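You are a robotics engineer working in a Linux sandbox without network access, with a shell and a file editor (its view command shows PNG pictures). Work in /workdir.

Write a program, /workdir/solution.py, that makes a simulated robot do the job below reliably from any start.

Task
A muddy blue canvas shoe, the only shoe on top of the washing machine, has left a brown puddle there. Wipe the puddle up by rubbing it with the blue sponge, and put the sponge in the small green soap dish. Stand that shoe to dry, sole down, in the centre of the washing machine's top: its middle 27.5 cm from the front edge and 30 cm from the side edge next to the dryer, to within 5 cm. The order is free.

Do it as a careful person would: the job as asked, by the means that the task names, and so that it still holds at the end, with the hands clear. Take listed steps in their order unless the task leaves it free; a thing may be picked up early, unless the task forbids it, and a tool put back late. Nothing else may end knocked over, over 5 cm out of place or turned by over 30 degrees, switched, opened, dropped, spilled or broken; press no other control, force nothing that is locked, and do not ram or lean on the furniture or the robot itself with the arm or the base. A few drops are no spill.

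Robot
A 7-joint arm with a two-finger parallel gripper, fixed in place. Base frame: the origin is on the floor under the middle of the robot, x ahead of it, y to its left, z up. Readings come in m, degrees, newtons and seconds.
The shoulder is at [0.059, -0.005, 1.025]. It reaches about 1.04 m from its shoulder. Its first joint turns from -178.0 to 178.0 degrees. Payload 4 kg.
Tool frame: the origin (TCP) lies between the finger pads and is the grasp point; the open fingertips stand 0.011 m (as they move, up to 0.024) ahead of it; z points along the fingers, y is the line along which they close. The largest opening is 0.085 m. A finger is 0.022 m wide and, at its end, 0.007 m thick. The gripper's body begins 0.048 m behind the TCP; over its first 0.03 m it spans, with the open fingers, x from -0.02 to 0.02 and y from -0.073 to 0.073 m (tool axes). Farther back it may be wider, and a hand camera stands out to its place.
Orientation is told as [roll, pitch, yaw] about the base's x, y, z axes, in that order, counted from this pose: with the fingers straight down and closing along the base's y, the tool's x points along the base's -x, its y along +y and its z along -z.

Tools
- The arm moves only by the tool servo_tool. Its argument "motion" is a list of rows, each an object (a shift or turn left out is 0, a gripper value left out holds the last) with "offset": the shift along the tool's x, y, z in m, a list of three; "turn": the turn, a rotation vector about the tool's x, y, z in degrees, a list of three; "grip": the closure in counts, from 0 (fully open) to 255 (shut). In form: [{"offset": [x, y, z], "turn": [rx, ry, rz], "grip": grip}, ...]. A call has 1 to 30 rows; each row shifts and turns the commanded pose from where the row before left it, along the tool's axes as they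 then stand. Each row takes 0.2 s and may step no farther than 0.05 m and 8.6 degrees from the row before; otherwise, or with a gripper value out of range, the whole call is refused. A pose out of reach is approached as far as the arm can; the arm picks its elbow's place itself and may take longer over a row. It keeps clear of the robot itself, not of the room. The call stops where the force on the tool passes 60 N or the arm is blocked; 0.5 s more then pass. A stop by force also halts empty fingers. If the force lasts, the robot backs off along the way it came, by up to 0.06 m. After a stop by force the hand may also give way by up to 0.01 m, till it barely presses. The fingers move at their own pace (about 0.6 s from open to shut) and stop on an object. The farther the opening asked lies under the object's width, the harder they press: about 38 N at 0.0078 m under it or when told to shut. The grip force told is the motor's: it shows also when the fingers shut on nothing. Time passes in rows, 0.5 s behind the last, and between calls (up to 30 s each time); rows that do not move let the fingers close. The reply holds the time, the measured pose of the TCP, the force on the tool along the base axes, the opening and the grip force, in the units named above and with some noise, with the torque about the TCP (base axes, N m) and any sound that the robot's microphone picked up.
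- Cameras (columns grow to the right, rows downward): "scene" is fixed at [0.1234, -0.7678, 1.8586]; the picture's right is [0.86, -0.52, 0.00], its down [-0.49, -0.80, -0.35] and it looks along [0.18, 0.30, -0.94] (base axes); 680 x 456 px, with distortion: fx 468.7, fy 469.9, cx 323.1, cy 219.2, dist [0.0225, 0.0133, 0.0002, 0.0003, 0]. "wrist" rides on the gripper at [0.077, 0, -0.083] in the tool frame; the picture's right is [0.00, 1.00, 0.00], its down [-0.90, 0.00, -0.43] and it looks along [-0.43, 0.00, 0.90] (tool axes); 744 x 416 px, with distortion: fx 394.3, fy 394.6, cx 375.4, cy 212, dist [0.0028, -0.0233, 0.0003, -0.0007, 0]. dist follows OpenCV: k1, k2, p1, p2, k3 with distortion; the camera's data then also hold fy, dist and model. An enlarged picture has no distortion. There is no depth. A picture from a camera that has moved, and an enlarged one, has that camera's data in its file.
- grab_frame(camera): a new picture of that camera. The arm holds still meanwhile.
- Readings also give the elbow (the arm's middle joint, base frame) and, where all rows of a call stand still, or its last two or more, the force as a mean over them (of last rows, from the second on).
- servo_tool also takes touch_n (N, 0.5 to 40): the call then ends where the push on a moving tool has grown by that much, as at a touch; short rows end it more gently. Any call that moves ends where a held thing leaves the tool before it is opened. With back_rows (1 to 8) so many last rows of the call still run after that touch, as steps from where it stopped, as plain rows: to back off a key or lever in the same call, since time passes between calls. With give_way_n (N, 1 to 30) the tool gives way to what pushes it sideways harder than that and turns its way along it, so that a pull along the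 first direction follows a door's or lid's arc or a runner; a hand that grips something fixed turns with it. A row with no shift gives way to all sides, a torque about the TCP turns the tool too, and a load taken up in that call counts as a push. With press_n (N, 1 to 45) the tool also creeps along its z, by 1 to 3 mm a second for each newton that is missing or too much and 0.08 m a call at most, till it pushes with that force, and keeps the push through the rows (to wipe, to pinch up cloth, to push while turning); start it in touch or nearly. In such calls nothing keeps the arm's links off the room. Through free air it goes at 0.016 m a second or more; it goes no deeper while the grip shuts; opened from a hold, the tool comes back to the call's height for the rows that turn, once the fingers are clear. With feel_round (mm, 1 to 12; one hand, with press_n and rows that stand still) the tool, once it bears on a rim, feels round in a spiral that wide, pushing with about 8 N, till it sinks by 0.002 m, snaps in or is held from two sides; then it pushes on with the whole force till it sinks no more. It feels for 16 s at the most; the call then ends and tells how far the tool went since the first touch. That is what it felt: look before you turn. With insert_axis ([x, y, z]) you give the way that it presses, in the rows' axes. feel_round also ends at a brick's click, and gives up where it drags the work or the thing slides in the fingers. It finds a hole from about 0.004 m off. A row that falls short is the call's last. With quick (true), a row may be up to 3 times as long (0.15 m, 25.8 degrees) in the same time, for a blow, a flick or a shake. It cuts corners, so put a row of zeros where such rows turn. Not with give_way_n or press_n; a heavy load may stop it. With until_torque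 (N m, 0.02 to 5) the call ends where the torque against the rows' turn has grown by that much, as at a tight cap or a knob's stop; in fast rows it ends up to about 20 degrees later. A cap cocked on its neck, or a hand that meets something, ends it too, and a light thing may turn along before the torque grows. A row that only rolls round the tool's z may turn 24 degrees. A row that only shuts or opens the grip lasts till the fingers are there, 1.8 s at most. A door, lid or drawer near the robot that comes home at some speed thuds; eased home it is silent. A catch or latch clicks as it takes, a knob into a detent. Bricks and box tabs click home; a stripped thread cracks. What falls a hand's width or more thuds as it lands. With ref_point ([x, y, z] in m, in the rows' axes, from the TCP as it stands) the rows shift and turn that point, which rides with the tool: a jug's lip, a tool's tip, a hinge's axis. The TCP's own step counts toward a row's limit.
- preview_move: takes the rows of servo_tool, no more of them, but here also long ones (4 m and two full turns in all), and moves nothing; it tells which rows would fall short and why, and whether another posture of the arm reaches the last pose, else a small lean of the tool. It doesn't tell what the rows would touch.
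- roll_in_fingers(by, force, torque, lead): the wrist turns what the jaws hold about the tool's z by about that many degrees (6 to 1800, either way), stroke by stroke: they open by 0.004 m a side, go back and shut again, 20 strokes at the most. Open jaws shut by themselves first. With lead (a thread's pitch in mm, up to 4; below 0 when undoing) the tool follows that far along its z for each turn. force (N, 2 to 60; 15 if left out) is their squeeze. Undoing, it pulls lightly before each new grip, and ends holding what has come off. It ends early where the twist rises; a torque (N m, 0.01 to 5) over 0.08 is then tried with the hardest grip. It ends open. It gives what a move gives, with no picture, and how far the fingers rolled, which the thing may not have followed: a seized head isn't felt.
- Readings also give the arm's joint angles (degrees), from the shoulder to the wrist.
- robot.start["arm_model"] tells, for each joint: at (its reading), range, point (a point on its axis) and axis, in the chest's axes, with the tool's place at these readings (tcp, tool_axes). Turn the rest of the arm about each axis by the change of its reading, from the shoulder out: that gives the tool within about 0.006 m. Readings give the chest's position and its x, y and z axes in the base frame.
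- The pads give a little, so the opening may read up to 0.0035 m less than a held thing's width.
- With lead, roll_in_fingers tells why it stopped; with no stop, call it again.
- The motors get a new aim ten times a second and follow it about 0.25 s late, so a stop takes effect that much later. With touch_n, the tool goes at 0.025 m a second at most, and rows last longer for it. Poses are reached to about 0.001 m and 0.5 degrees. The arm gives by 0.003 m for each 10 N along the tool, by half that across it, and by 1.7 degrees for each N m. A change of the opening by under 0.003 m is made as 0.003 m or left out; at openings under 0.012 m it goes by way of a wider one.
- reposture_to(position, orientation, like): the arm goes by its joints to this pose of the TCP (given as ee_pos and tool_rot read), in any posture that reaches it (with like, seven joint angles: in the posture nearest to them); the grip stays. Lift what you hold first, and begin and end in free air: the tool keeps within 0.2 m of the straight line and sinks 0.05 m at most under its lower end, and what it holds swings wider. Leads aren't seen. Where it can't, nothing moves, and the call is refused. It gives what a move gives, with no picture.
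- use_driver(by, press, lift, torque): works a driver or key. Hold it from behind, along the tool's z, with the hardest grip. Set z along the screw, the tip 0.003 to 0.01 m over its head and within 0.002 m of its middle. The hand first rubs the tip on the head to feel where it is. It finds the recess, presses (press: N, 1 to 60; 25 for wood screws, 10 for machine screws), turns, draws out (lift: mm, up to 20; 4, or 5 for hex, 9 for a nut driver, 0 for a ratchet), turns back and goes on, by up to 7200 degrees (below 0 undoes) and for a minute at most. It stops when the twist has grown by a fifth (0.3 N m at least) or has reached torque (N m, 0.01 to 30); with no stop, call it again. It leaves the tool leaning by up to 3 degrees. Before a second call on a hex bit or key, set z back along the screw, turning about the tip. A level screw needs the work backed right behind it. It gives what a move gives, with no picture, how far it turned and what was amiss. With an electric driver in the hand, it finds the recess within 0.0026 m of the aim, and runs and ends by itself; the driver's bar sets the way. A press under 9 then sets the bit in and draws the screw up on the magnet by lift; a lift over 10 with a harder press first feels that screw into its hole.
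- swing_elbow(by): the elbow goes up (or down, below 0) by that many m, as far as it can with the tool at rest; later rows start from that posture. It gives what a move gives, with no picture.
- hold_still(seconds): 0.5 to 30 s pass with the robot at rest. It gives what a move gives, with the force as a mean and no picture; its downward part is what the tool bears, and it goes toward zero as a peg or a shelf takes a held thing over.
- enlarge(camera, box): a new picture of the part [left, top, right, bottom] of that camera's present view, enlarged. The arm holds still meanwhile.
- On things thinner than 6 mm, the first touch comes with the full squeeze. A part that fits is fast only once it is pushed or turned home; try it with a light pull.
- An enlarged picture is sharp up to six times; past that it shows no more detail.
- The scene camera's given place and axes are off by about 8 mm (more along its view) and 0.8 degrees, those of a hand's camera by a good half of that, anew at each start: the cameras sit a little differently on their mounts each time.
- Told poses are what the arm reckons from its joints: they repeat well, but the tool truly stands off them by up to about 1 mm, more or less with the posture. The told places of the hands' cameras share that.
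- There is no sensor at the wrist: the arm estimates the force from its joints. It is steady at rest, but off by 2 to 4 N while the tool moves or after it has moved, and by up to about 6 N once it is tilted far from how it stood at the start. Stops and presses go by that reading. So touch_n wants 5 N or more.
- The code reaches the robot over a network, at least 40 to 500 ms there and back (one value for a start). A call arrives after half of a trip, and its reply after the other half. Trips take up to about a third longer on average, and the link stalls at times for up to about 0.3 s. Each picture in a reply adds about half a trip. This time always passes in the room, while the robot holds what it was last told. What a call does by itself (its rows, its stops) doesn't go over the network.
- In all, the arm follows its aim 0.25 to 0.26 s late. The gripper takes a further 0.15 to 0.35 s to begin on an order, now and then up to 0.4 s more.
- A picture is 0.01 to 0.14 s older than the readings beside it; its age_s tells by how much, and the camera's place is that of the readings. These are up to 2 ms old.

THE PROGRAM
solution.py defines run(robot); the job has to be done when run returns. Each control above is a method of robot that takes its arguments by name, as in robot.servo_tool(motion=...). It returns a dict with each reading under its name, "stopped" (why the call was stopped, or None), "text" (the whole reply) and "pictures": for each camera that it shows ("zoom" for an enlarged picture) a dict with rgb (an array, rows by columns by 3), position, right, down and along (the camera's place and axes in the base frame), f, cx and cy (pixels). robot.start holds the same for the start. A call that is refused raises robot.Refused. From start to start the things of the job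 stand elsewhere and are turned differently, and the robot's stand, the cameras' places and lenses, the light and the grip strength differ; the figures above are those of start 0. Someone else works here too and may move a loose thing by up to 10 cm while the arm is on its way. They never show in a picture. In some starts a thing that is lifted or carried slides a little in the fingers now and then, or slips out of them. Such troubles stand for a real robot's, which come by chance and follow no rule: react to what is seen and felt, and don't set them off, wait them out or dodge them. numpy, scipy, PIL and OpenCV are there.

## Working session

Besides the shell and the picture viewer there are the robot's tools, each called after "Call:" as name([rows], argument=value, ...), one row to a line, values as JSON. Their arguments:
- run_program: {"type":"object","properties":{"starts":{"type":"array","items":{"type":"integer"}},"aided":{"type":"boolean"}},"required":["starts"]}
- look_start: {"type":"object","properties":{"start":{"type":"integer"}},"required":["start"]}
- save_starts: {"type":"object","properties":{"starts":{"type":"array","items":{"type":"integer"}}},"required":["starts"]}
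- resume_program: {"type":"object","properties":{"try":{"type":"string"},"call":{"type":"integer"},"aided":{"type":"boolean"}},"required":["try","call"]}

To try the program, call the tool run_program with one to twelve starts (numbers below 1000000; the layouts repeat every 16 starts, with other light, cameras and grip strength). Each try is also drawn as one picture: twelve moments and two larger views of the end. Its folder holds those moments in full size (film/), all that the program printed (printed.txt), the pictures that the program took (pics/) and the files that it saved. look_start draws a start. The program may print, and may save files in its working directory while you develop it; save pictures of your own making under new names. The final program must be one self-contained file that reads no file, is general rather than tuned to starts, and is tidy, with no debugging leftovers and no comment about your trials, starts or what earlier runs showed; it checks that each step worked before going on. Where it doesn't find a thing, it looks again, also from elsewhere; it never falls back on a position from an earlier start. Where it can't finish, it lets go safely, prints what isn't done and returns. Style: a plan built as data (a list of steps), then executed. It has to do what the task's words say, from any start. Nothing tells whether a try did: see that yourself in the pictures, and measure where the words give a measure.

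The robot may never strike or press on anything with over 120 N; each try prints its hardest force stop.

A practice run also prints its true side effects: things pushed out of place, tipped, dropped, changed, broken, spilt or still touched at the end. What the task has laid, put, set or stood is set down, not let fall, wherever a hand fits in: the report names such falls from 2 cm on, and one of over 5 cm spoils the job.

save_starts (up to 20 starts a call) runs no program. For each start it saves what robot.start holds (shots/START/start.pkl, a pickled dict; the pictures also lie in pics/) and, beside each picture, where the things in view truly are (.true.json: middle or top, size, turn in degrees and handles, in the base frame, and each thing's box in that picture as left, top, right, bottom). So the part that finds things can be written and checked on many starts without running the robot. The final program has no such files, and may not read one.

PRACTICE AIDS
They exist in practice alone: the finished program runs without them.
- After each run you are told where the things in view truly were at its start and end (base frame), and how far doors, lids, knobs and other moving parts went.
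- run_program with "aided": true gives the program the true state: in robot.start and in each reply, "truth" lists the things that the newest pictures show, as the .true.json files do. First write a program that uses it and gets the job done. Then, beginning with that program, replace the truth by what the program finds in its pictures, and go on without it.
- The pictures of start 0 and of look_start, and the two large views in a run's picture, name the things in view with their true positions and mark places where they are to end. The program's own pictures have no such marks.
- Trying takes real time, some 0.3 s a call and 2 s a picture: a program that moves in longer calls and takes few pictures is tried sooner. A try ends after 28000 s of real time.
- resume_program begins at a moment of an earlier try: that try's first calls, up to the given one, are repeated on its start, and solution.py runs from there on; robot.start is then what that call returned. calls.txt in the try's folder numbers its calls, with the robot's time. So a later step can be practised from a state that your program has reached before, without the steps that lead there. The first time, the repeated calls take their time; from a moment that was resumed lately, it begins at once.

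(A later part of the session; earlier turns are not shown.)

```bash
cd /workdir && cat src/d_find.py src/e_arm.py
```

```text
class Evidence:
    """What one picture says about one thing that stands at height z."""

    def __init__(self, view, shape, z=0.0):
        self.view, self.shape, self.z = view, shape, z
        own = view.colours[shape.name]
        hidden = np.any([~view.usable] + [view.colours[name] for name in shape.hidden_by], axis=0)
        self.votes = np.where(own, 1.0, np.where(hidden, 0.0, -1.0)).astype(np.float32)
        count, labels = cv2.connectedComponents(own.astype(np.uint8))
        telling = view.colours["canvas" if shape is SHOE else shape.name] & view.on_top(0.04)
        sizes = np.bincount(labels[telling], minlength=count + 1)[1:]
        self.blob = (labels == 1 + sizes.argmax()) & (sizes.max() > 60)

    def merit(self, pose, z=None):
        inside = self.view.silhouette(self.shape.at(pose, self.z if z is None else z))
        return cv2.mean(self.votes, inside)[0] * cv2.countNonZero(inside)

    def compare(self, pose):
        """How well a pose overlaps what shows, and how large a share of the thing is judged."""
        pieces = self.shape.at(pose, self.z)
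        inside = self.view.silhouette(pieces).astype(bool)
        union = (self.blob | inside & (self.votes != 0)).sum()
        whole = max(self.view.silhouette(pieces, 400).sum(), 1)
        share = (self.blob | inside & self.view.usable).sum() / whole
        return (inside & (self.votes > 0)).sum() / max(union, 1), share

    def rules_out(self, pose):
        overlap, share = self.compare(pose)
        return overlap < 0.68 and share > 0.25

    def best_pose(self, guess=None):
        """The pose that matches the picture, if enough of the thing shows; else None."""
        if not self.blob.any():
            return None
        pixels = np.argwhere(self.blob)[:, ::-1]
        points = self.view.ground(pixels, self.z + 0.6 * self.shape.height)[:, :2]
        long_axis = np.linalg.eigh(np.cov(points.T))[1][:, 1]
        yaw = np.degrees(np.arctan2(long_axis[1], long_axis[0]))
        starts = [np.r_[points.mean(axis=0), yaw + turn] for turn in (0, self.shape.period / 2)]
        if guess is not None:
            starts.append(guess)
        fits = [climb(self.merit, start, [0.016, 0.016, 16], 4) for start in starts]
        pose, _ = max(fits, key=lambda fit: fit[1] + self.blue_toe(fit[0]))
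        pose, _ = climb(self.merit, pose, [0.001, 0.001, 1], 3)
        overlap, share = self.compare(pose)
        return pose if overlap > 0.78 and share > 0.65 else None

    def blue_toe(self, pose):
        """The shoe's toe is blue all over and its heel is open, which tells its ends apart."""
        if self.shape is not SHOE:
            return 0
        toe = self.view.silhouette([placed(SHOE_TOE, pose)]).astype(bool) & self.view.usable
        return 2 * (toe & self.view.colours["canvas"]).sum() - toe.sum()


def patches(view, mask, least_area):
    """Points on the top, 2 mm apart, of the patches in mask that are no smaller than least_area."""
    step, size = 0.002, 0.64
    flat = view.from_above(mask.astype(np.float32), (0, 0, 0), size, step) > 0.5
    _, labels, stats, _ = cv2.connectedComponentsWithStats(flat.astype(np.uint8))
    large = flat & (stats[labels, cv2.CC_STAT_AREA] * step ** 2 >= least_area)
    return np.argwhere(large)[:, ::-1] * step - size / 2


def muddy(view):
    """The pixels of thick mud, and those of thin smears: browner than any shadow is."""
    shade = np.log(cv2.GaussianBlur(view.balanced, (0, 0), 1.5))
    brown = shade[..., 0] - shade[..., 2] + 0.3 * np.minimum(shade[..., 1], 0)
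    plain = (view.usable & view.on_top(-0.005) & (abs(brown) < 0.1)).astype(np.float32)
    around = cv2.blur(brown * plain, (121, 121)) / np.maximum(cv2.blur(plain, (121, 121)), 1e-3)
    return view.colours["mud"] | (brown - around > 0.06)


def tub_cloud(pods):
    """Points on the white tub, from the places of the pods that lie in it."""
    around = (pods[:, None] + rounded_ring(0.05, 0.05, 0.005, 0.0)[:, :2]).reshape(-1, 2)
    outline = cv2.convexHull(around.astype(np.float32))[:, 0]
    return skin(capped([np.c_[outline, np.full(len(outline), z)] for z in (0.0, 0.05)]))


# ----------------------------------------------------------------------------------------- arm

class Arm:
    """The robot, moved and read in the washer's frame."""

    def __init__(self, robot):
        self.robot, self.reading = robot, robot.start
        self.washer = np.zeros(3)
        self.camera_shift = np.zeros(3)
        model = robot.start["arm_model"]
        chain = np.array([model["point"][i] for i in (1, 3, 5)] + [model["tcp"]])
        self.upper_arm, self.forearm, self.hand_length = np.linalg.norm(np.diff(chain, axis=0), axis=1)
        self.shoulder_in_base = chain[0] + robot.start["chest position"]

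    def from_base(self, point):
        return unplaced(np.asarray(point) - [0, 0, TOP_HEIGHT], self.washer)

    @property
    def opening(self):
        return round(min(max(self.reading["gripper_width"], 0.0), FULL_OPENING), 3)

    @property
    def hand(self):
        turned = Rotation.from_euler("xyz", self.reading["tool_rot"], degrees=True).as_matrix()
        level = about_z(-self.washer[2]) @ turned @ about_z(180)
        heading, lean, dip = Rotation.from_matrix(level).as_euler("ZXY", degrees=True)
        position = self.from_base(self.reading["ee_pos"])
        return np.r_[position, self.unwound(heading, position), -dip, lean]

    def bearing(self, position):
        x, y = position[:2] - self.from_base(self.shoulder_in_base)[:2]
        return np.degrees(np.arctan2(y, x))

    def unwound(self, heading, position):
        """The heading within half a turn of the arm's own, where the last joint has its range."""
        return self.bearing(position) + wrap(heading - self.bearing(position))

    def strain(self, hand):
        """0 where the arm holds this pose with ease and clear of the shelf; else 1 and more is bad."""
        fingers = hand_axes(hand)[:, 2]
        span = hand[:3] - self.hand_length * fingers - self.from_base(self.shoulder_in_base)
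        distance, level = np.linalg.norm(span), np.hypot(span[0], span[1])
        cosine = (distance ** 2 + self.forearm ** 2 - self.upper_arm ** 2) / (2 * distance * self.forearm)
        forearm_slope = np.arctan2(span[2], level) - np.arccos(np.clip(cosine, -1, 1))
        wrist_bend = np.degrees(forearm_slope - np.arctan2(fingers[2], fingers[:2] @ span[:2] / level))
        body = in_room(HAND_BODY, hand)
        shelf = np.hypot(np.maximum(SHELF_FRONT - body[:, 1], 0),
                         np.maximum(SHELF_UNDERSIDE - body[:, 2], 0)).min()
        excesses = [(distance - (self.upper_arm + self.forearm - 0.022)) / 0.012,
                    (0.30 - distance) / 0.03, (18 - wrist_bend) / 10, (0.035 - shelf) / 0.02]
        return sum(max(excess, 0.0) for excess in excesses)

    def call(self, tool, **arguments):
        reply = getattr(self.robot, tool)(**arguments)
        if "ee_pos" in reply:
            self.reading = reply
        return reply

    def follow(self, waypoints, step=0.035, start=None, **options):
        """Go through hand poses, easing in and out of each; returns why it stopped early, or None."""
        poses = [self.hand if start is None else start]
        for target in waypoints:
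            way = target - poses[-1]
            size = max(np.linalg.norm(way[:3]) / step, np.linalg.norm(way[3:]) / min(200 * step, 6.0))
            shares = np.linspace(0, 1, int(1.34 * size) + 2)[1:]
            poses.extend(poses[-1] + np.outer((shares + shares ** 2 * (3 - 2 * shares) * 2) / 3, way))
        rows = []
        for before, after in zip(poses, poses[1:]):
            axes = hand_axes(before)
            turn = Rotation.from_matrix(axes.T @ hand_axes(after)).as_rotvec(degrees=True)
            rows.append({"offset": ((after[:3] - before[:3]) @ axes).tolist(), "turn": turn.tolist()})
        for part in np.array_split(np.arange(len(rows)), (len(rows) + 29) // 30):
            stopped = self.call("servo_tool", motion=[rows[i] for i in part], **options)["stopped"]
            if stopped:
                return stopped
        return None

    def go(self, waypoints, step=0.035, **options):
        """Go through hand poses in free air and make sure of the arrival."""
        stopped = self.follow(waypoints, step, **options)
        if stopped:
            raise Trouble(f"the arm was stopped: {stopped}")
        if np.linalg.norm(self.hand[:3] - waypoints[-1][:3]) > 0.015:
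            raise Trouble("the arm fell short of its aim")

    def open_to(self, opening):
        self.call("servo_tool", motion=[{"grip": round(255 * (1 - opening / FULL_OPENING))}])

    def picture(self, camera):
        return self.call("grab_frame", camera=camera)["pictures"][camera]

    def wrist_view(self, picture, hiding=()):
        """The view of a wrist picture just taken, without the fingers and the pieces in hiding."""
        hand = self.hand
        view = View(picture, self.washer, hand_axes(hand) @ self.camera_shift)
        view.hide([in_room(piece, hand) for piece in finger_pieces(self.opening, 0.002) + list(hiding)])
        return view.classify(view.on_top())


class Load:
    """A thing in the fingers, from where it was (pose, height z) while the hand was at hand."""

    def __init__(self, shape, hand, pose, z):
        level = np.r_[hand[:5], 0.0]
        self.shape, self.tilt, self.yaw = shape, hand[4], pose[2] - hand[3]
        self.base = in_hand(np.array([pose[0], pose[1], z]), level)
        self.cloud = in_hand(placed(shape.cloud, pose) + [0, 0, z], level)
        self.pieces = [in_hand(piece, level) for piece in shape.at(pose, z)]

    def hand_for(self, place, z, heading, dip=0.0, lean=0.0):
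        """The hand pose that has the load over place with its lowest point at z."""
        hand = np.array([0.0, 0.0, 0.0, heading, self.tilt + dip, lean])
        hand[:2] = place[:2] - in_room(self.base, hand)[:2]
        hand[2] = z - in_room(self.cloud, hand)[:, 2].min()
        return hand

    def pose_at(self, hand):
        """The load's pose and the height of its base."""
        x, y, z = in_room(self.base, hand)
        return np.array([x, y, hand[3] + self.yaw]), z
```

```bash
cd /workdir && cat src/f_job.py src/g_plan.py
```

```text
# ----------------------------------------------------------------------------------------- job

LOOKOUTS = np.array([[0.0, -0.20, 0.25, 90, 25, 0], [0.0, -0.15, 0.24, 90, 48, 0],
                     [0.13, -0.17, 0.23, 90, 35, 0], [-0.13, -0.17, 0.23, 90, 35, 0]])
SHELF_BOARD = np.array([[x, y, SHELF_UNDERSIDE + 0.03] for x in (-0.5, 0.8) for y in (SHELF_FRONT, 0.6)])
DISH_FLOOR = 0.005
SPONGE_OPENING, SPONGE_SQUEEZE, SPONGE_PRESS = 0.074, 0.043, 0.008
SHOE_WAIST, SHOE_GRIP_HEIGHT, SHOE_LIFT = -0.012, 0.054, 0.016


def shortfall(gap, wanted):
    return max(wanted - gap, 0.0) / wanted


class Job:
    """What is known about the washer's top, and the actions that change it."""

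    def __init__(self, robot):
        self.arm = Arm(robot)
        self.scene_washer = None
        self.washer_found = False
        self.poses = {SPONGE: None, DISH: None, SHOE: None}
        self.pods = np.empty((0, 2))
        self.puddle = None
        self.stain = None
        self.load = None
        self.reviewed = False

    # Looking.

    def look(self, camera="wrist"):
        """Take a picture and bring the things' poses up to date; a thing that has gone is forgotten."""
        picture = self.arm.picture(camera)
        if camera == "wrist":
            view = self.arm.wrist_view(picture, self.load_outline())
        else:
            view = View(picture, self.scene_washer)
            view.hide([SHELF_BOARD])
            view.classify(view.on_top())
        for shape, known in self.poses.items():
            if self.holds(shape):
                continue
            evidence = Evidence(view, shape, self.standing_height(shape))
            pose = evidence.best_pose(known)
            if pose is not None or (camera == "wrist" and known is not None and evidence.rules_out(known)):
                self.poses[shape] = pose
        pods = view.colours["pods"] & view.on_top(0.03)
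        if pods.sum() > 100:
            self.pods = np.vstack([self.pods, view.ground(np.argwhere(pods)[::20, ::-1], 0.025)[:, :2]])
        return view

    def load_outline(self):
        """Pieces, in tool axes, that surely cover the load in a picture."""
        if self.load is None:
            return []
        centre = self.load.cloud.mean(axis=0)
        return [centre + 1.2 * (piece - centre) for piece in self.load.pieces]

    def standing_height(self, shape):
        sponge, dish = self.poses[SPONGE], self.poses[DISH]
        if shape is not SPONGE or sponge is None or dish is None:
            return 0.0
        return DISH_FLOOR if np.linalg.norm(sponge[:2] - dish[:2]) < 0.05 else 0.0

    def require(self, *shapes):
        """Look for those of these things whose pose is not known, from one place after another."""
        def missing():
            return [shape.name for shape in shapes if self.poses[shape] is None]

        for lookout in LOOKOUTS:
            if missing():
                self.travel(lookout)
                self.look()
            if missing():
                self.look("scene")
        if missing():
            raise Trouble("not found: " + ", ".join(missing()))

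    # Keeping clear.

    def obstacles(self, *ignored):
        """A tree of points on everything that stands on the top."""
        clouds = [placed(shape.cloud, pose) + [0, 0, self.standing_height(shape)]
                  for shape, pose in self.poses.items()
                  if pose is not None and shape not in ignored and not self.holds(shape)]
        if len(self.pods):
            clouds.append(tub_cloud(self.pods))
        return cKDTree(np.vstack(clouds + [[0.0, 0.0, -1.0]]))

    def gap(self, obstacles, hand, opening, with_load=True):
        """The distance, up to 0.03, of the hand and its load from the obstacles."""
        cloud = hand_cloud(opening)
        if self.load is not None and with_load:
            cloud = np.vstack([cloud, self.load.cloud])
        points = in_room(cloud, hand)
        return nearest(obstacles, points[points[:, 2] < 0.13], 0.03)

    def travel(self, target, step=0.035):
        """Go to a hand pose by the lowest way that is clear."""
        start, obstacles, opening = self.arm.hand, self.obstacles(), self.arm.opening
        wanted = 0.012 if self.load else 0.02

        def risk(hand):
            return self.arm.strain(hand) + 2 * shortfall(self.gap(obstacles, hand, opening), wanted)

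        def route_risk(route):
            total = 0.0
            for a, b in zip([start] + route, route):
                count = int(max(np.linalg.norm(b[:3] - a[:3]) / 0.012, np.linalg.norm(b[3:] - a[3:]) / 5))
                total += sum(risk(hand) ** 2 for hand in np.linspace(a, b, count + 2)[1:])
            return total

        routes = [(0.0, [target])]
        for rise in (0.0, 0.02, 0.04, 0.07, 0.11):
            level = max(start[2], target[2]) + rise
            up, over = (np.r_[hand[:2], level, hand[3:]] for hand in (start, target))
            front = (up + over) / 2 - [0, 0.08, 0, 0, 0, 0]
            routes += [(0.2 + 15 * rise, [up, over, target]), (0.4 + 15 * rise, [up, front, over, target])]
        best, least = None, np.inf
        for effort, route in routes:
            if effort < least and (cost := effort + route_risk(route)) < least:
                best, least = route, cost
        self.arm.go(best, step)

    # Taking and leaving.

    def holds(self, shape):
        return self.load is not None and self.load.shape is shape

    def grasp_for(self, shape):
        """The best hand pose at which to shut the fingers on a thing, and the risk that it bears."""
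        pose, obstacles = self.poses[shape], self.obstacles(shape)
        opening = SPONGE_OPENING if shape is SPONGE else FULL_OPENING
        heights = (0.034, 0.042, 0.048) if shape is SPONGE else (SHOE_GRIP_HEIGHT,)
        options = []
        for turn, tilt, lean, z in product((0, 180), (10, 15, 20, 25, 30, 35), (0, -7, 7, -14, 14), heights):
            hand = np.array([pose[0], pose[1], z, self.arm.unwound(pose[2] + turn, pose), tilt, lean])
            if shape is SHOE:
                hand[:2] = placed(np.array([SHOE_WAIST, 0, 0]), pose)[:2]
            else:
                hand[:2] -= 0.015 * hand_axes(hand)[:2, 2]
            twist = abs(hand[3] - self.arm.bearing(pose))
            effort = abs(tilt - 20) / 60 + abs(lean) / 25 + 60 * (z - heights[0]) + max(twist - 80, 0) / 30
            options.append((effort, hand))
        best, least = None, np.inf
        for effort, hand in sorted(options, key=lambda option: option[0]):
            if effort >= least:
                break
            way_in = np.linspace(hand, self.hover(shape, hand), 6)
            risk = (2 * max(map(self.arm.strain, way_in))
                    + 2 * shortfall(min(self.gap(obstacles, h, opening) for h in way_in[:4]), 0.005))
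            if effort + risk < least:
                best, least = (hand, risk), effort + risk
        return best

    @staticmethod
    def hover(shape, grasp):
        """Where the hand stands to see a thing whole before it goes in."""
        return raised(drawn_back(grasp, 0.08), 0.025) if shape is SPONGE else drawn_back(grasp, 0.12)

    def reach_for(self, shape, others):
        """Bring the open fingers round a thing, looking on the way that all is still in its place."""
        for _ in range(5):
            self.require(shape, *others)
            hover = self.hover(shape, self.grasp_for(shape)[0])
            self.travel(hover)
            self.arm.open_to(SPONGE_OPENING if shape is SPONGE else FULL_OPENING)
            self.look()
            if any(self.poses[thing] is None for thing in (shape, *others)):
                continue
            grasp, risk = self.grasp_for(shape)
            change = self.hover(shape, grasp) - hover
            if np.linalg.norm(change[:3]) > 0.025 or abs(change[3]) > 12:
                continue
            if risk > 2.5:
                raise Trouble(f"there is no room to take the {shape.name}")
            hover = self.hover(shape, grasp)
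            if self.go_in(shape, [(hover + grasp) / 2, grasp]):
                return grasp
            self.arm.follow([hover], 0.02)
            self.poses[shape] = None
        raise Trouble(f"the {shape.name} could not be reached")

    def go_in(self, shape, stations):
        for station in stations:
            if self.arm.follow([station], 0.008, touch_n=9):
                return False
            view = self.arm.wrist_view(self.arm.picture("wrist"))
            if Evidence(view, shape, self.standing_height(shape)).rules_out(self.poses[shape]):
                return False
        return True

    def check_load(self):
        """Make sure that the load is still in the fingers; the sponge's seat in them is measured."""
        shape = self.load.shape
        if shape is SHOE:
            held = self.arm.opening > 0.015 and self.arm.reading["finger_force"] > 4
        else:
            held = self.measure_sponge()
        if not held:
            self.load, self.poses[shape] = None, None
            self.arm.open_to(FULL_OPENING)
            self.arm.follow([drawn_back(self.arm.hand, 0.1)], 0.02)
            raise Trouble(f"the {shape.name} is not in the fingers")

    def measure_sponge(self):
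        """Fit the sponge's far end, which the grip leaves in shape; False if it is not there."""
        picture, hand = self.arm.picture("wrist"), self.arm.hand
        view = self.arm.wrist_view(picture)
        tips = view.project(in_room(np.array([0.03, 0.0, 0.0]), hand))[0, 1]
        view.usable[int(tips):] = False
        evidence = Evidence(view.classify(view.on_top()), SPONGE)
        pose, z = self.load.pose_at(hand)
        fit, _ = climb(lambda p: evidence.merit(p[:3], p[3]), np.r_[pose, z], [0.004, 0.004, 4, 0.004], 5)
        evidence.z = fit[3]
        self.measured = (fit - np.r_[pose, z], evidence.compare(fit[:3])[0])
        if evidence.compare(fit[:3])[0] < 0.75 or abs(fit[3] - z) > 0.02:
            return False
        self.load = Load(SPONGE, hand, fit[:3], fit[3])
        return True

    def release(self, opening):
        """Open the fingers where the load stands, draw back and look at it."""
        shape, hand = self.load.shape, self.arm.hand
        self.poses[shape], _ = self.load.pose_at(hand)
        self.load = None
        self.arm.open_to(opening)
        self.arm.go([drawn_back(hand, 0.03), self.hover(shape, hand)], 0.015)
        self.poses[shape], expected = None, self.poses[shape]
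        self.look()

    def let_go(self):
        """Set down whatever is held, on a free spot, and leave the fingers open."""
        if self.load is not None:
            hand, obstacles = self.arm.hand, self.obstacles()
            pose, _ = self.load.pose_at(hand)
            spots = [self.load.hand_for(np.array(xy), 0.0, hand[3]) for xy in
                     product(np.arange(-0.21, 0.22, 0.03), np.arange(-0.14, 0.05, 0.03))]
            spot = min(spots, key=lambda h: np.linalg.norm(h[:2] - hand[:2]) + self.arm.strain(h)
                       + shortfall(self.gap(obstacles, h, FULL_OPENING), 0.015))
            self.travel(raised(spot, 0.02), 0.015)
            self.arm.follow([spot], 0.005, touch_n=8)
            self.release(FULL_OPENING)

    # The washer and its things.

    def find_washer(self):
        """Find the top in the scene picture, then set the hand camera right and refine it with that."""
        arm = self.arm
        self.scene_washer = find_washer(arm.picture("scene"))
        if self.scene_washer is None:
            arm.washer, hand = np.zeros(3), arm.hand
            arm.go([placed_about_base(hand, -25)])
            raise Trouble("the washer's top does not show in the scene picture")
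        arm.washer = self.scene_washer
        arm.open_to(FULL_OPENING)
        pictures, views = [], []
        for lookout in LOOKOUTS[1::-1]:
            arm.go([lookout])
            arm.call("hold_still", seconds=0.5)
            pictures.append(arm.picture("wrist"))
            view = View(pictures[-1], arm.washer)
            views.append((view.classify(view.on_top()), arm.hand, arm.reading["gripper_width"]))
        shift = camera_shift(views)
        if shift is None:
            raise Trouble("the fingers do not show clearly in the hand camera")
        arm.camera_shift = shift
        washer = find_washer(pictures[-1], about_z(arm.washer[2]) @ hand_axes(arm.hand) @ shift, arm.washer)
        if washer is None:
            raise Trouble("the washer's edges do not show in the hand camera")
        arm.washer, self.washer_found = washer, True

    def find_things(self):
        for lookout in LOOKOUTS:
            self.travel(lookout)
            self.look("scene")
            view = self.look()
            mud = patches(view, view.colours["mud"] & view.on_top(-0.003), 1e-4)
            if len(mud):
                self.puddle = self.stain = mud
                break
        else:
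            raise Trouble("not found: puddle")
        self.require(SPONGE, DISH, SHOE)

    # The sponge.

    def take_sponge(self):
        self.reach_for(SPONGE, [SHOE])
        self.arm.open_to(SPONGE_SQUEEZE)
        hand = self.arm.hand
        self.load = Load(SPONGE, hand, self.poses[SPONGE], self.standing_height(SPONGE) - 0.004)
        self.arm.follow([np.r_[hand[:2], hand[2] + 0.02, hand[3:5], 0.0]], 0.01)
        self.check_load()

    def strokes(self, load, heading):
        """Hand poses that rub the load over the stain lane by lane, and the share that they miss."""
        obstacles = self.obstacles(SPONGE)
        stain = unplaced(np.c_[self.stain, np.zeros(len(self.stain))], (0, 0, heading + load.yaw))[:, :2]
        middle, half = (stain.max(axis=0) + stain.min(axis=0)) / 2, np.ptp(stain, axis=0) / 2
        stroke, spread = max(half[0] - 0.012, 0.03), max(half[1] - 0.014, 0.006)
        cloud = np.vstack([hand_cloud(SPONGE_SQUEEZE), load.cloud])

        def hand_at(along, across):
            place = placed(np.array([middle[0] + along, middle[1] + across, 0]), (0, 0, heading + load.yaw))
            hand = load.hand_for(place, -SPONGE_PRESS, heading)
            return raised(hand, max(0.004 - in_room(hand_cloud(SPONGE_SQUEEZE), hand)[:, 2].min(), 0))

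        def is_free(across):
            hands = [hand_at(along, across) for along in np.linspace(-stroke, stroke, 5)]
            return all(nearest(obstacles, in_room(cloud, hand), 0.01) > 0.004
                       and self.arm.strain(hand) < 1 for hand in hands)

        free = [across for across in np.linspace(-spread, spread, 13) if is_free(across)]
        if not free:
            return [], 1.0
        lanes = np.linspace(min(free), max(free), int((max(free) - min(free)) / 0.016) + 2)
        lanes = [min(free, key=lambda across: abs(across - lane)) for lane in lanes]
        missed = (abs(stain[:, 1, None] - middle[1] - lanes).min(axis=1) > 0.026).mean()
        return [hand_at(end * stroke, lane) for lane in lanes for end in (1, -1, 1)], missed

    def best_strokes(self, load):
        headings = [90 - wrap(load.yaw, 180) + turn for turn in (0, -20, 20, -45, 45, -70)]
        best = ([], 1.0)
        for heading in headings:
            option = self.strokes(load, heading)
            if option[1] < best[1]:
                best = option
            if best[1] == 0:
                break
        return best

    def wipe(self):
        self.require(SHOE, DISH)
        path, _ = self.best_strokes(self.load)
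        if not path:
            raise Trouble("there is no room to wipe")
        self.travel(raised(path[0], SPONGE_PRESS + 0.015), 0.02)
        self.check_load()
        self.arm.follow(path[:1], 0.005, touch_n=14)
        stopped = self.arm.follow(path[1:] + path[-2::-1], 0.016, start=path[0])
        self.arm.follow([raised(self.arm.hand, 0.03)], 0.01)
        self.check_load()
        if stopped:
            raise Trouble(f"the arm was stopped: {stopped}")
        self.inspect_puddle()

    def inspect_puddle(self):
        """Look at where the puddle was, from either side if need be, and note what is left of it."""
        centre, unseen, left = self.puddle.mean(axis=0), self.puddle, np.empty((0, 2))
        tilt = self.load.tilt if self.load else 25
        for side in (-0.13, 0.13, -0.17):
            self.travel(np.array([centre[0] + side, centre[1] - 0.05, 0.15, 90, tilt, 0]), 0.025)
            view = self.look()
            things = [piece for shape, pose in self.poses.items() if pose is not None
                      and not self.holds(shape) for piece in [placed(shape.cloud, pose)]]
            covered = cv2.dilate(view.silhouette(things), None, iterations=5).astype(bool)
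            clear = view.usable & view.on_top(-0.005) & ~covered & (view.rgb.min(axis=2) < 250)
            found = patches(view, muddy(view) & clear, 1.5e-5)
            if len(found):
                left = np.vstack([left, found[cKDTree(self.puddle).query(found)[0] < 0.06]])
            unseen = unseen[cKDTree(patches(view, clear, 0)).query(unseen)[0] > 0.0015]
            if len(unseen) < 0.02 * len(self.puddle):
                self.stain = left
                return
        self.stain = np.vstack([left, unseen])

    def dish_approach(self):
        """The hand pose that lays the sponge in the dish, slanted no more than the reach asks."""
        dish, obstacles = self.poses[DISH], self.obstacles(DISH)

        def cost(hand):
            slant = abs(hand[4] - self.load.tilt) / 20 + abs(hand[5]) / 25
            twist = max(abs(hand[3] - self.arm.bearing(dish)) - 80, 0) / 30
            strain = max(self.arm.strain(raised(hand, rise)) for rise in (0, 0.04))
            return slant + twist + 2 * strain + 2 * shortfall(self.gap(obstacles, hand, 0.07), 0.008)

        return min((self.load.hand_for(dish, DISH_FLOOR, self.arm.unwound(dish[2] + turn - self.load.yaw, dish),
                                       dip, lean)
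                    for turn, dip, lean in product((0, 180), (0, -5, 5, 10), range(-20, 21, 5))), key=cost)

    def stow_sponge(self):
        for _ in range(4):
            self.require(DISH, SHOE)
            lookout = self.dish_lookout(self.dish_approach())
            self.travel(lookout, 0.02)
            self.check_load()
            self.poses[DISH], expected = None, self.poses[DISH]
            self.look()
            if self.poses[DISH] is None or np.linalg.norm(self.poses[DISH][:2] - expected[:2]) > 0.03:
                continue
            aim = self.dish_approach()
            self.travel(raised(aim, 0.03), 0.015)
            self.check_load()
            self.look()
            if self.poses[DISH] is None:
                continue
            aim = self.dish_approach()
            self.arm.go([raised(aim, 0.022)], 0.01)
            self.arm.follow([aim], 0.005, touch_n=8)
            self.release(0.068)
            self.require(SPONGE, DISH)
            return
        raise Trouble("the dish could not be reached")

    def dish_lookout(self, aim):
        """A hand pose short of the dish from which it shows beyond the held sponge."""
        dish, obstacles = self.poses[DISH], self.obstacles()
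        options = []
        for heading, (ahead, aside) in product((90, 70, 110), ((0.01, 0.115), (0.01, -0.115))):
            spot = placed(np.array([-ahead - 0.03, aside, 0]), (dish[0], dish[1], heading))
            options.append(np.array([spot[0], spot[1], 0.10, heading, self.load.tilt, 0]))
        return min(options, key=lambda hand: self.arm.strain(hand) + abs(hand[3] - 90) / 100
                   + 2 * shortfall(self.gap(obstacles, hand, self.arm.opening), 0.015)
                   + np.linalg.norm(hand[:2] - self.arm.hand[:2]))

    # The shoe.

    def shoe_place(self, places, turns, room, hand_at):
        """The best of these places and turns for the shoe, as (x, y, effort), that leaves room."""
        obstacles, yaw = self.obstacles(SHOE), self.poses[SHOE][2]
        low = SHOE.cloud[SHOE.cloud[:, 2] < 0.04]
        options = sorted((effort + abs(turn) / 40, x, y, yaw + turn) for x, y, effort in places for turn in turns)
        best, least = None, np.inf
        for effort, *pose in options:
            if effort >= least:
                break
            points = placed(low, pose)
            if (abs(points[:, :2]) > [TOP_WIDTH / 2 - 0.012, TOP_DEPTH / 2 - 0.012]).any():
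                continue
            gap = nearest(obstacles, points, 0.03)
            if gap < 0.006 or not room(pose):
                continue
            hand = hand_at(np.array(pose))
            cost = (effort + 3 * shortfall(gap, 0.02) + 3 * self.arm.strain(hand)
                    + 2 * shortfall(self.gap(obstacles, hand, FULL_OPENING, False), 0.008)
                    + max(abs(hand[3] - self.arm.bearing(hand)) - 100, 0) / 15)
            if cost < least:
                best, least = hand, cost
        if best is None:
            raise Trouble("there is no room for the shoe")
        return best

    def move_shoe(self, places, turns, room=lambda pose: True):
        """Take the shoe by its waist, carry it low and stand it in the best of these places."""
        grasp = self.reach_for(SHOE, [SPONGE, DISH] if self.poses[SPONGE] is not None else [DISH])
        load = Load(SHOE, grasp, self.poses[SHOE], 0.0)
        try:
            aim = self.shoe_place(places, turns, room, lambda pose: load.hand_for(pose, 0.0, pose[2] - load.yaw))
        except Trouble:
            self.arm.follow([self.hover(SHOE, grasp)], 0.02)
            raise
        self.arm.open_to(0.0)
        rise = self.arm.hand[2] - grasp[2]
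        self.load = Load(SHOE, raised(grasp, rise), self.poses[SHOE], 0.0)
        self.arm.follow([np.r_[grasp[:2], grasp[2] + rise + SHOE_LIFT, grasp[3:5], 0.0]], 0.005, start=grasp)
        self.check_load()
        self.travel(raised(aim, rise + SHOE_LIFT), 0.015)
        self.check_load()
        self.arm.follow([raised(aim, rise - 0.003)], 0.004, touch_n=9)
        self.release(FULL_OPENING)
        self.require(SHOE)

    def centre_shoe(self):
        grid = np.arange(-0.04, 0.0401, 0.005)
        places = [(SHOE_GOAL[0] + x, SHOE_GOAL[1] + y, (np.hypot(x, y) / 0.02) ** 2)
                  for x, y in product(grid, grid) if np.hypot(x, y) < SHOE_TOLERANCE - 0.008]
        self.move_shoe(places, range(-90, 91, 10))

    def move_shoe_aside(self):
        here = self.poses[SHOE]
        spots = np.vstack([np.c_[self.stain, np.zeros(len(self.stain))],
                           placed(SPONGE.cloud, self.poses[SPONGE])])
        work = cKDTree(spots[:, :2])
        places = [(x, y, np.hypot(x - here[0], y - here[1]) / 0.05)
                  for x, y in product(np.arange(-0.24, 0.241, 0.015), np.arange(-0.135, 0.1, 0.015))]
        self.move_shoe(places, (0, -15, 15, -30, 30),
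                       lambda pose: nearest(work, placed(SHOE.cloud[::5], pose)[:, :2], 0.05) > 0.035)

    def review(self):
        """Draw back and find everything afresh."""
        self.poses = dict.fromkeys(self.poses)
        self.travel(LOOKOUTS[1])
        self.look()
        self.require(SPONGE, DISH, SHOE)
        self.travel(LOOKOUTS[0])
        self.reviewed = True

    # What holds.

    def knows_things(self):
        return self.stain is not None

    def is_wiped(self):
        return self.stain is not None and len(self.stain) == 0

    def sponge_in_dish(self):
        sponge, dish = self.poses[SPONGE], self.poses[DISH]
        if self.holds(SPONGE) or sponge is None or dish is None:
            return False
        along, across, _ = unplaced(np.r_[sponge[:2], 0], dish)
        return abs(along) < 0.014 and abs(across) < 0.012 and abs(wrap(sponge[2] - dish[2], 180)) < 15

    def shoe_in_centre(self):
        shoe = self.poses[SHOE]
        return (shoe is not None and not self.holds(SHOE)
                and np.linalg.norm(shoe[:2] - SHOE_GOAL) < SHOE_TOLERANCE - 0.006)


def run(robot):
    job = Job(robot)
    job.find_washer()
    job.find_things()
    job.take_sponge()
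    for _ in range(3):
        job.wipe()
        print("left", len(job.stain), "of", len(job.puddle))
        if job.is_wiped():
            break
    job.stow_sponge()
    print("in dish", job.sponge_in_dish())
    job.centre_shoe()
    job.review()
    print(job.sponge_in_dish(), job.shoe_in_centre())
```

```bash
cd /workdir && cat devtail.py && cat dev.py && cat t4.py && cat mont.py && ls . runs
```

```text
import pickle as _pk, time as _tm, traceback as _tb
np.set_printoptions(precision=4,suppress=True,linewidth=200)
_LOG=open('log.txt','w'); _truth={}; _J=[]
def _p(*a): print(*a,file=_LOG,flush=True)
_call=Arm.call
def _c(self,tool,**k):
    r=_call(self,tool,**k); self.n=getattr(self,'n',0)+1
    for t in r.get('truth',[]): _truth[t['name']]=t
    if tool=='servo_tool':
        _p(self.n,'  move',len(k['motion']),k['motion'][0].get('grip',''),'t',r['time_s'],self.hand.round(3),'F',r['contact_force'],'w',r['gripper_width'],r['finger_force'],'q',np.round(r['joint angles']).astype(int).tolist(),r['stopped'] or '',[l for l in r['text'].split('\n') if 'sound' in l or 'heard' in l or 'thud' in l] or '')
    elif tool=='grab_frame': _p(self.n,'  pic',k['camera'])
    return r
Arm.call=_c
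_N={'sponge':'blue sponge','dish':'soap dish','shoe':'canvas shoe'}
def _true(job,shape):
    t=_truth.get(_N[shape.name])
    if t is None: return None
    p=job.arm.from_base(t['centre'])
    if 'corners' in t:
        co=np.array(t['corners']); d=co[0]-co[1]+co[3]-co[2]; yaw=np.degrees(np.arctan2(d[1],d[0]))
    else: yaw=t['yaw']
    return np.r_[p[:2],yaw-job.arm.washer[2],p[2]]
_look=Job.look
def _l(self,camera='wrist'):
    v=_look(self,camera); s=''
    for sh,p in self.poses.items():
        if self.holds(sh): continue
        t=_true(self,sh)
        s+=f' {sh.name} '+('None' if p is None else str(p.round(3)))
        if p is not None and t is not None: e=p-t[:3]; s+=' e(%.0f,%.0f,%.0f)'%(e[0]*1e3,e[1]*1e3,wrap(e[2],sh.period))
    _p('     look',s); return v
Job.look=_l
_ms=Job.measure_sponge
def _m(self):
    r=_ms(self); t=_true(self,SPONGE); s=''
    if t is not None and r: p,z=self.load.pose_at(self.arm.hand); e=p-t[:3]; s=' e(%.1f,%.1f,%.0f) z %.1f'%(e[0]*1e3,e[1]*1e3,wrap(e[2],180),(z+.015-t[3])*1e3)
    _p('     held',r,self.load.base,round(self.load.yaw,1),getattr(self,'measured',''),s); return r
Job.measure_sponge=_m
_ro=Evidence.rules_out
def _r(self,pose):
    r=_ro(self,pose); o,s=self.compare(pose)
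    if s>.15: _p('       cmp',self.shape.name,round(o,2),round(s,2),'OUT' if r else '')
    return r
Evidence.rules_out=_r
_mud=muddy; _k=[0]
def muddy(view):
    m=_mud(view); _k[0]+=1; im=view.rgb[:,:,::-1].copy(); im2=im.copy(); im2[m&view.usable]=(255,0,255); im2[~view.usable]//=2
    cv2.imwrite(f'mud{_k[0]}.png',np.hstack([im,im2])); return m
for _n in('find_washer','find_things','take_sponge','wipe','inspect_puddle','stow_sponge','centre_shoe','move_shoe_aside','review','let_go','reach_for'):
    def _w(f,n=_n):
        def g(self,*a,**k):
            _p('==',n); t=_tm.process_time()
            try: return f(self,*a,**k)
            except Trouble as e: _p('== TROUBLE',n,e); raise
            finally:
                if n=='inspect_puddle': _p('   stain',len(self.stain),'of',len(self.puddle))
                if n=='find_washer': _p('   washer',self.arm.washer,'scene',self.scene_washer,'shift',self.arm.camera_shift)
                _p('   cpu',n,round(_tm.process_time()-t,1))
        return g
    setattr(Job,_n,_w(getattr(Job,_n)))
import json,pickle,numpy as np,cv2,glob,os
np.set_printoptions(precision=4,suppress=True,linewidth=200)
def load(s):
    d=pickle.load(open(f'shots/{s}/start.pkl','rb'))
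    T={t['name']:t for t in json.load(open(f'shots/{s}/pics/000_scene.true.json'))['things']}
    return d,T
def wframe(T):
    w=T['washer top']; a=np.radians(w['yaw']); c=np.array(w['top'])
    R=np.array([[np.cos(a),-np.sin(a),0],[np.sin(a),np.cos(a),0],[0,0,1]])
    return c*[1,1,0],R
def Km(p): return np.array([[p['f'],0,p['cx']],[0,p.get('fy',p['f']),p['cy']],[0,0,1.]])
def Rm(p): return np.array([p['right'],p['down'],p['along']],float)
def ray(p,uv):
    n=cv2.undistortPoints(np.array(uv,float).reshape(-1,1,2),Km(p),np.array(p.get('dist',np.zeros(5)),float)).reshape(-1,2)
    return np.c_[n,np.ones(len(n))]@Rm(p)
def proj(p,X):
    Y=(np.array(X,float).reshape(-1,3)-p['position'])@Rm(p).T
    return cv2.projectPoints(Y,np.zeros(3),np.zeros(3),Km(p),np.array(p.get('dist',np.zeros(5)),float))[0].reshape(-1,2)
def loadpic(path):
    p=json.load(open(path[:-4]+'.json')); p={k:(np.array(v) if isinstance(v,list) else v) for k,v in p.items()}
    p['rgb']=cv2.imread(path)[:,:,::-1].copy(); return p
from scipy.spatial.transform import Rotation as Rot
def recs(pattern='runs/007_start*/rec.pkl'):
    for f in sorted(glob.glob(pattern)):
        yield f.split('/')[1],pickle.load(open(f,'rb'))
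def tpose(T,n):
    c,R=wframe(T); t=T[n]; p=(np.array(t['centre'])-c)@R
    if 'corners' in t:
        co=(np.array(t['corners'])-c)@R; d=co[0]-co[1]+co[3]-co[2]; yaw=np.degrees(np.arctan2(d[1],d[0]))
    else: yaw=t['yaw']-T['washer top']['yaw']
    return np.array([p[0],p[1],yaw])
import time,glob
from dev import *
for f in sorted(glob.glob('src/*.py')): exec(open(f).read())
def truew(T): w=T['washer top']; return np.array([*w['top'][:2],w['yaw']])
E_=[]
for s in sorted(int(os.path.basename(p)) for p in glob.glob('shots/*')):
    d,T=load(s); p=d['pictures']['scene']; w=find_washer(p)
    if w is None: print(s,'none',find_washer.q); continue
    e=w-truew(T); e[2]=wrap(e[2]); E_.append(np.r_[e,find_washer.q])
    if abs(e[:2]).max()>.03 or abs(e[2])>2 or find_washer.q<1.4: print(s,e,find_washer.q)
    v=View(p,w); v.hide([SHELF_BOARD]); v.classify(v.on_top())
    for sh,n in((SPONGE,'blue sponge'),(DISH,'soap dish'),(SHOE,'canvas shoe')):
        q=Evidence(v,sh).best_pose()
        if q is None: print(s,n,'not found'); continue
        e=q-tpose(T,n); e[2]=wrap(e[2],sh.period)
        if abs(e[:2]).max()>.009 or abs(e[2])>4: print(s,n,e)
E_=np.array(E_); print(E_.std(0),abs(E_).max(0),E_[:,3].min())
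import sys,cv2,numpy as np,glob
def mont(files,out,cols=2,w=744,h=420):
    ims=[]
    for f in files:
        im=cv2.imread(f); s=min(w/im.shape[1],h/im.shape[0]); im=cv2.resize(im,None,fx=s,fy=s,interpolation=cv2.INTER_AREA)
        c=np.zeros((h,w,3),np.uint8); c[:im.shape[0],:im.shape[1]]=im; cv2.putText(c,f.split('/')[-1][:-4],(5,18),0,.6,(0,0,255),2); ims.append(c)
    while len(ims)%cols: ims.append(ims[0]*0)
    cv2.imwrite(out,np.vstack([np.hstack(ims[i:i+cols]) for i in range(0,len(ims),cols)]))
if __name__=='__main__':
    cols=int(sys.argv[1]); w=min(744,1600//cols)
    mont(sys.argv[2:],'pics/m.png',cols,w,int(w*420/744))
.:
build.sh
col.py
data.pkl
dev.py
devtail.py
ex.py
fing.py
fitshoe.py
lib_head.py
mk.py
mont.py
pics
runs
shelf.py
shelf2.py
shots
solution.py
src
start0
t1.py
t2.py
t3.py
t4.py
tab.py

runs:
002_start7
003_start2
004_start3
005_start3
006_start3
006_start7
007_start0
007_start1
007_start10
007_start11
007_start12
007_start2
007_start4
007_start5
007_start6
007_start7
007_start8
007_start9
011_start0
```

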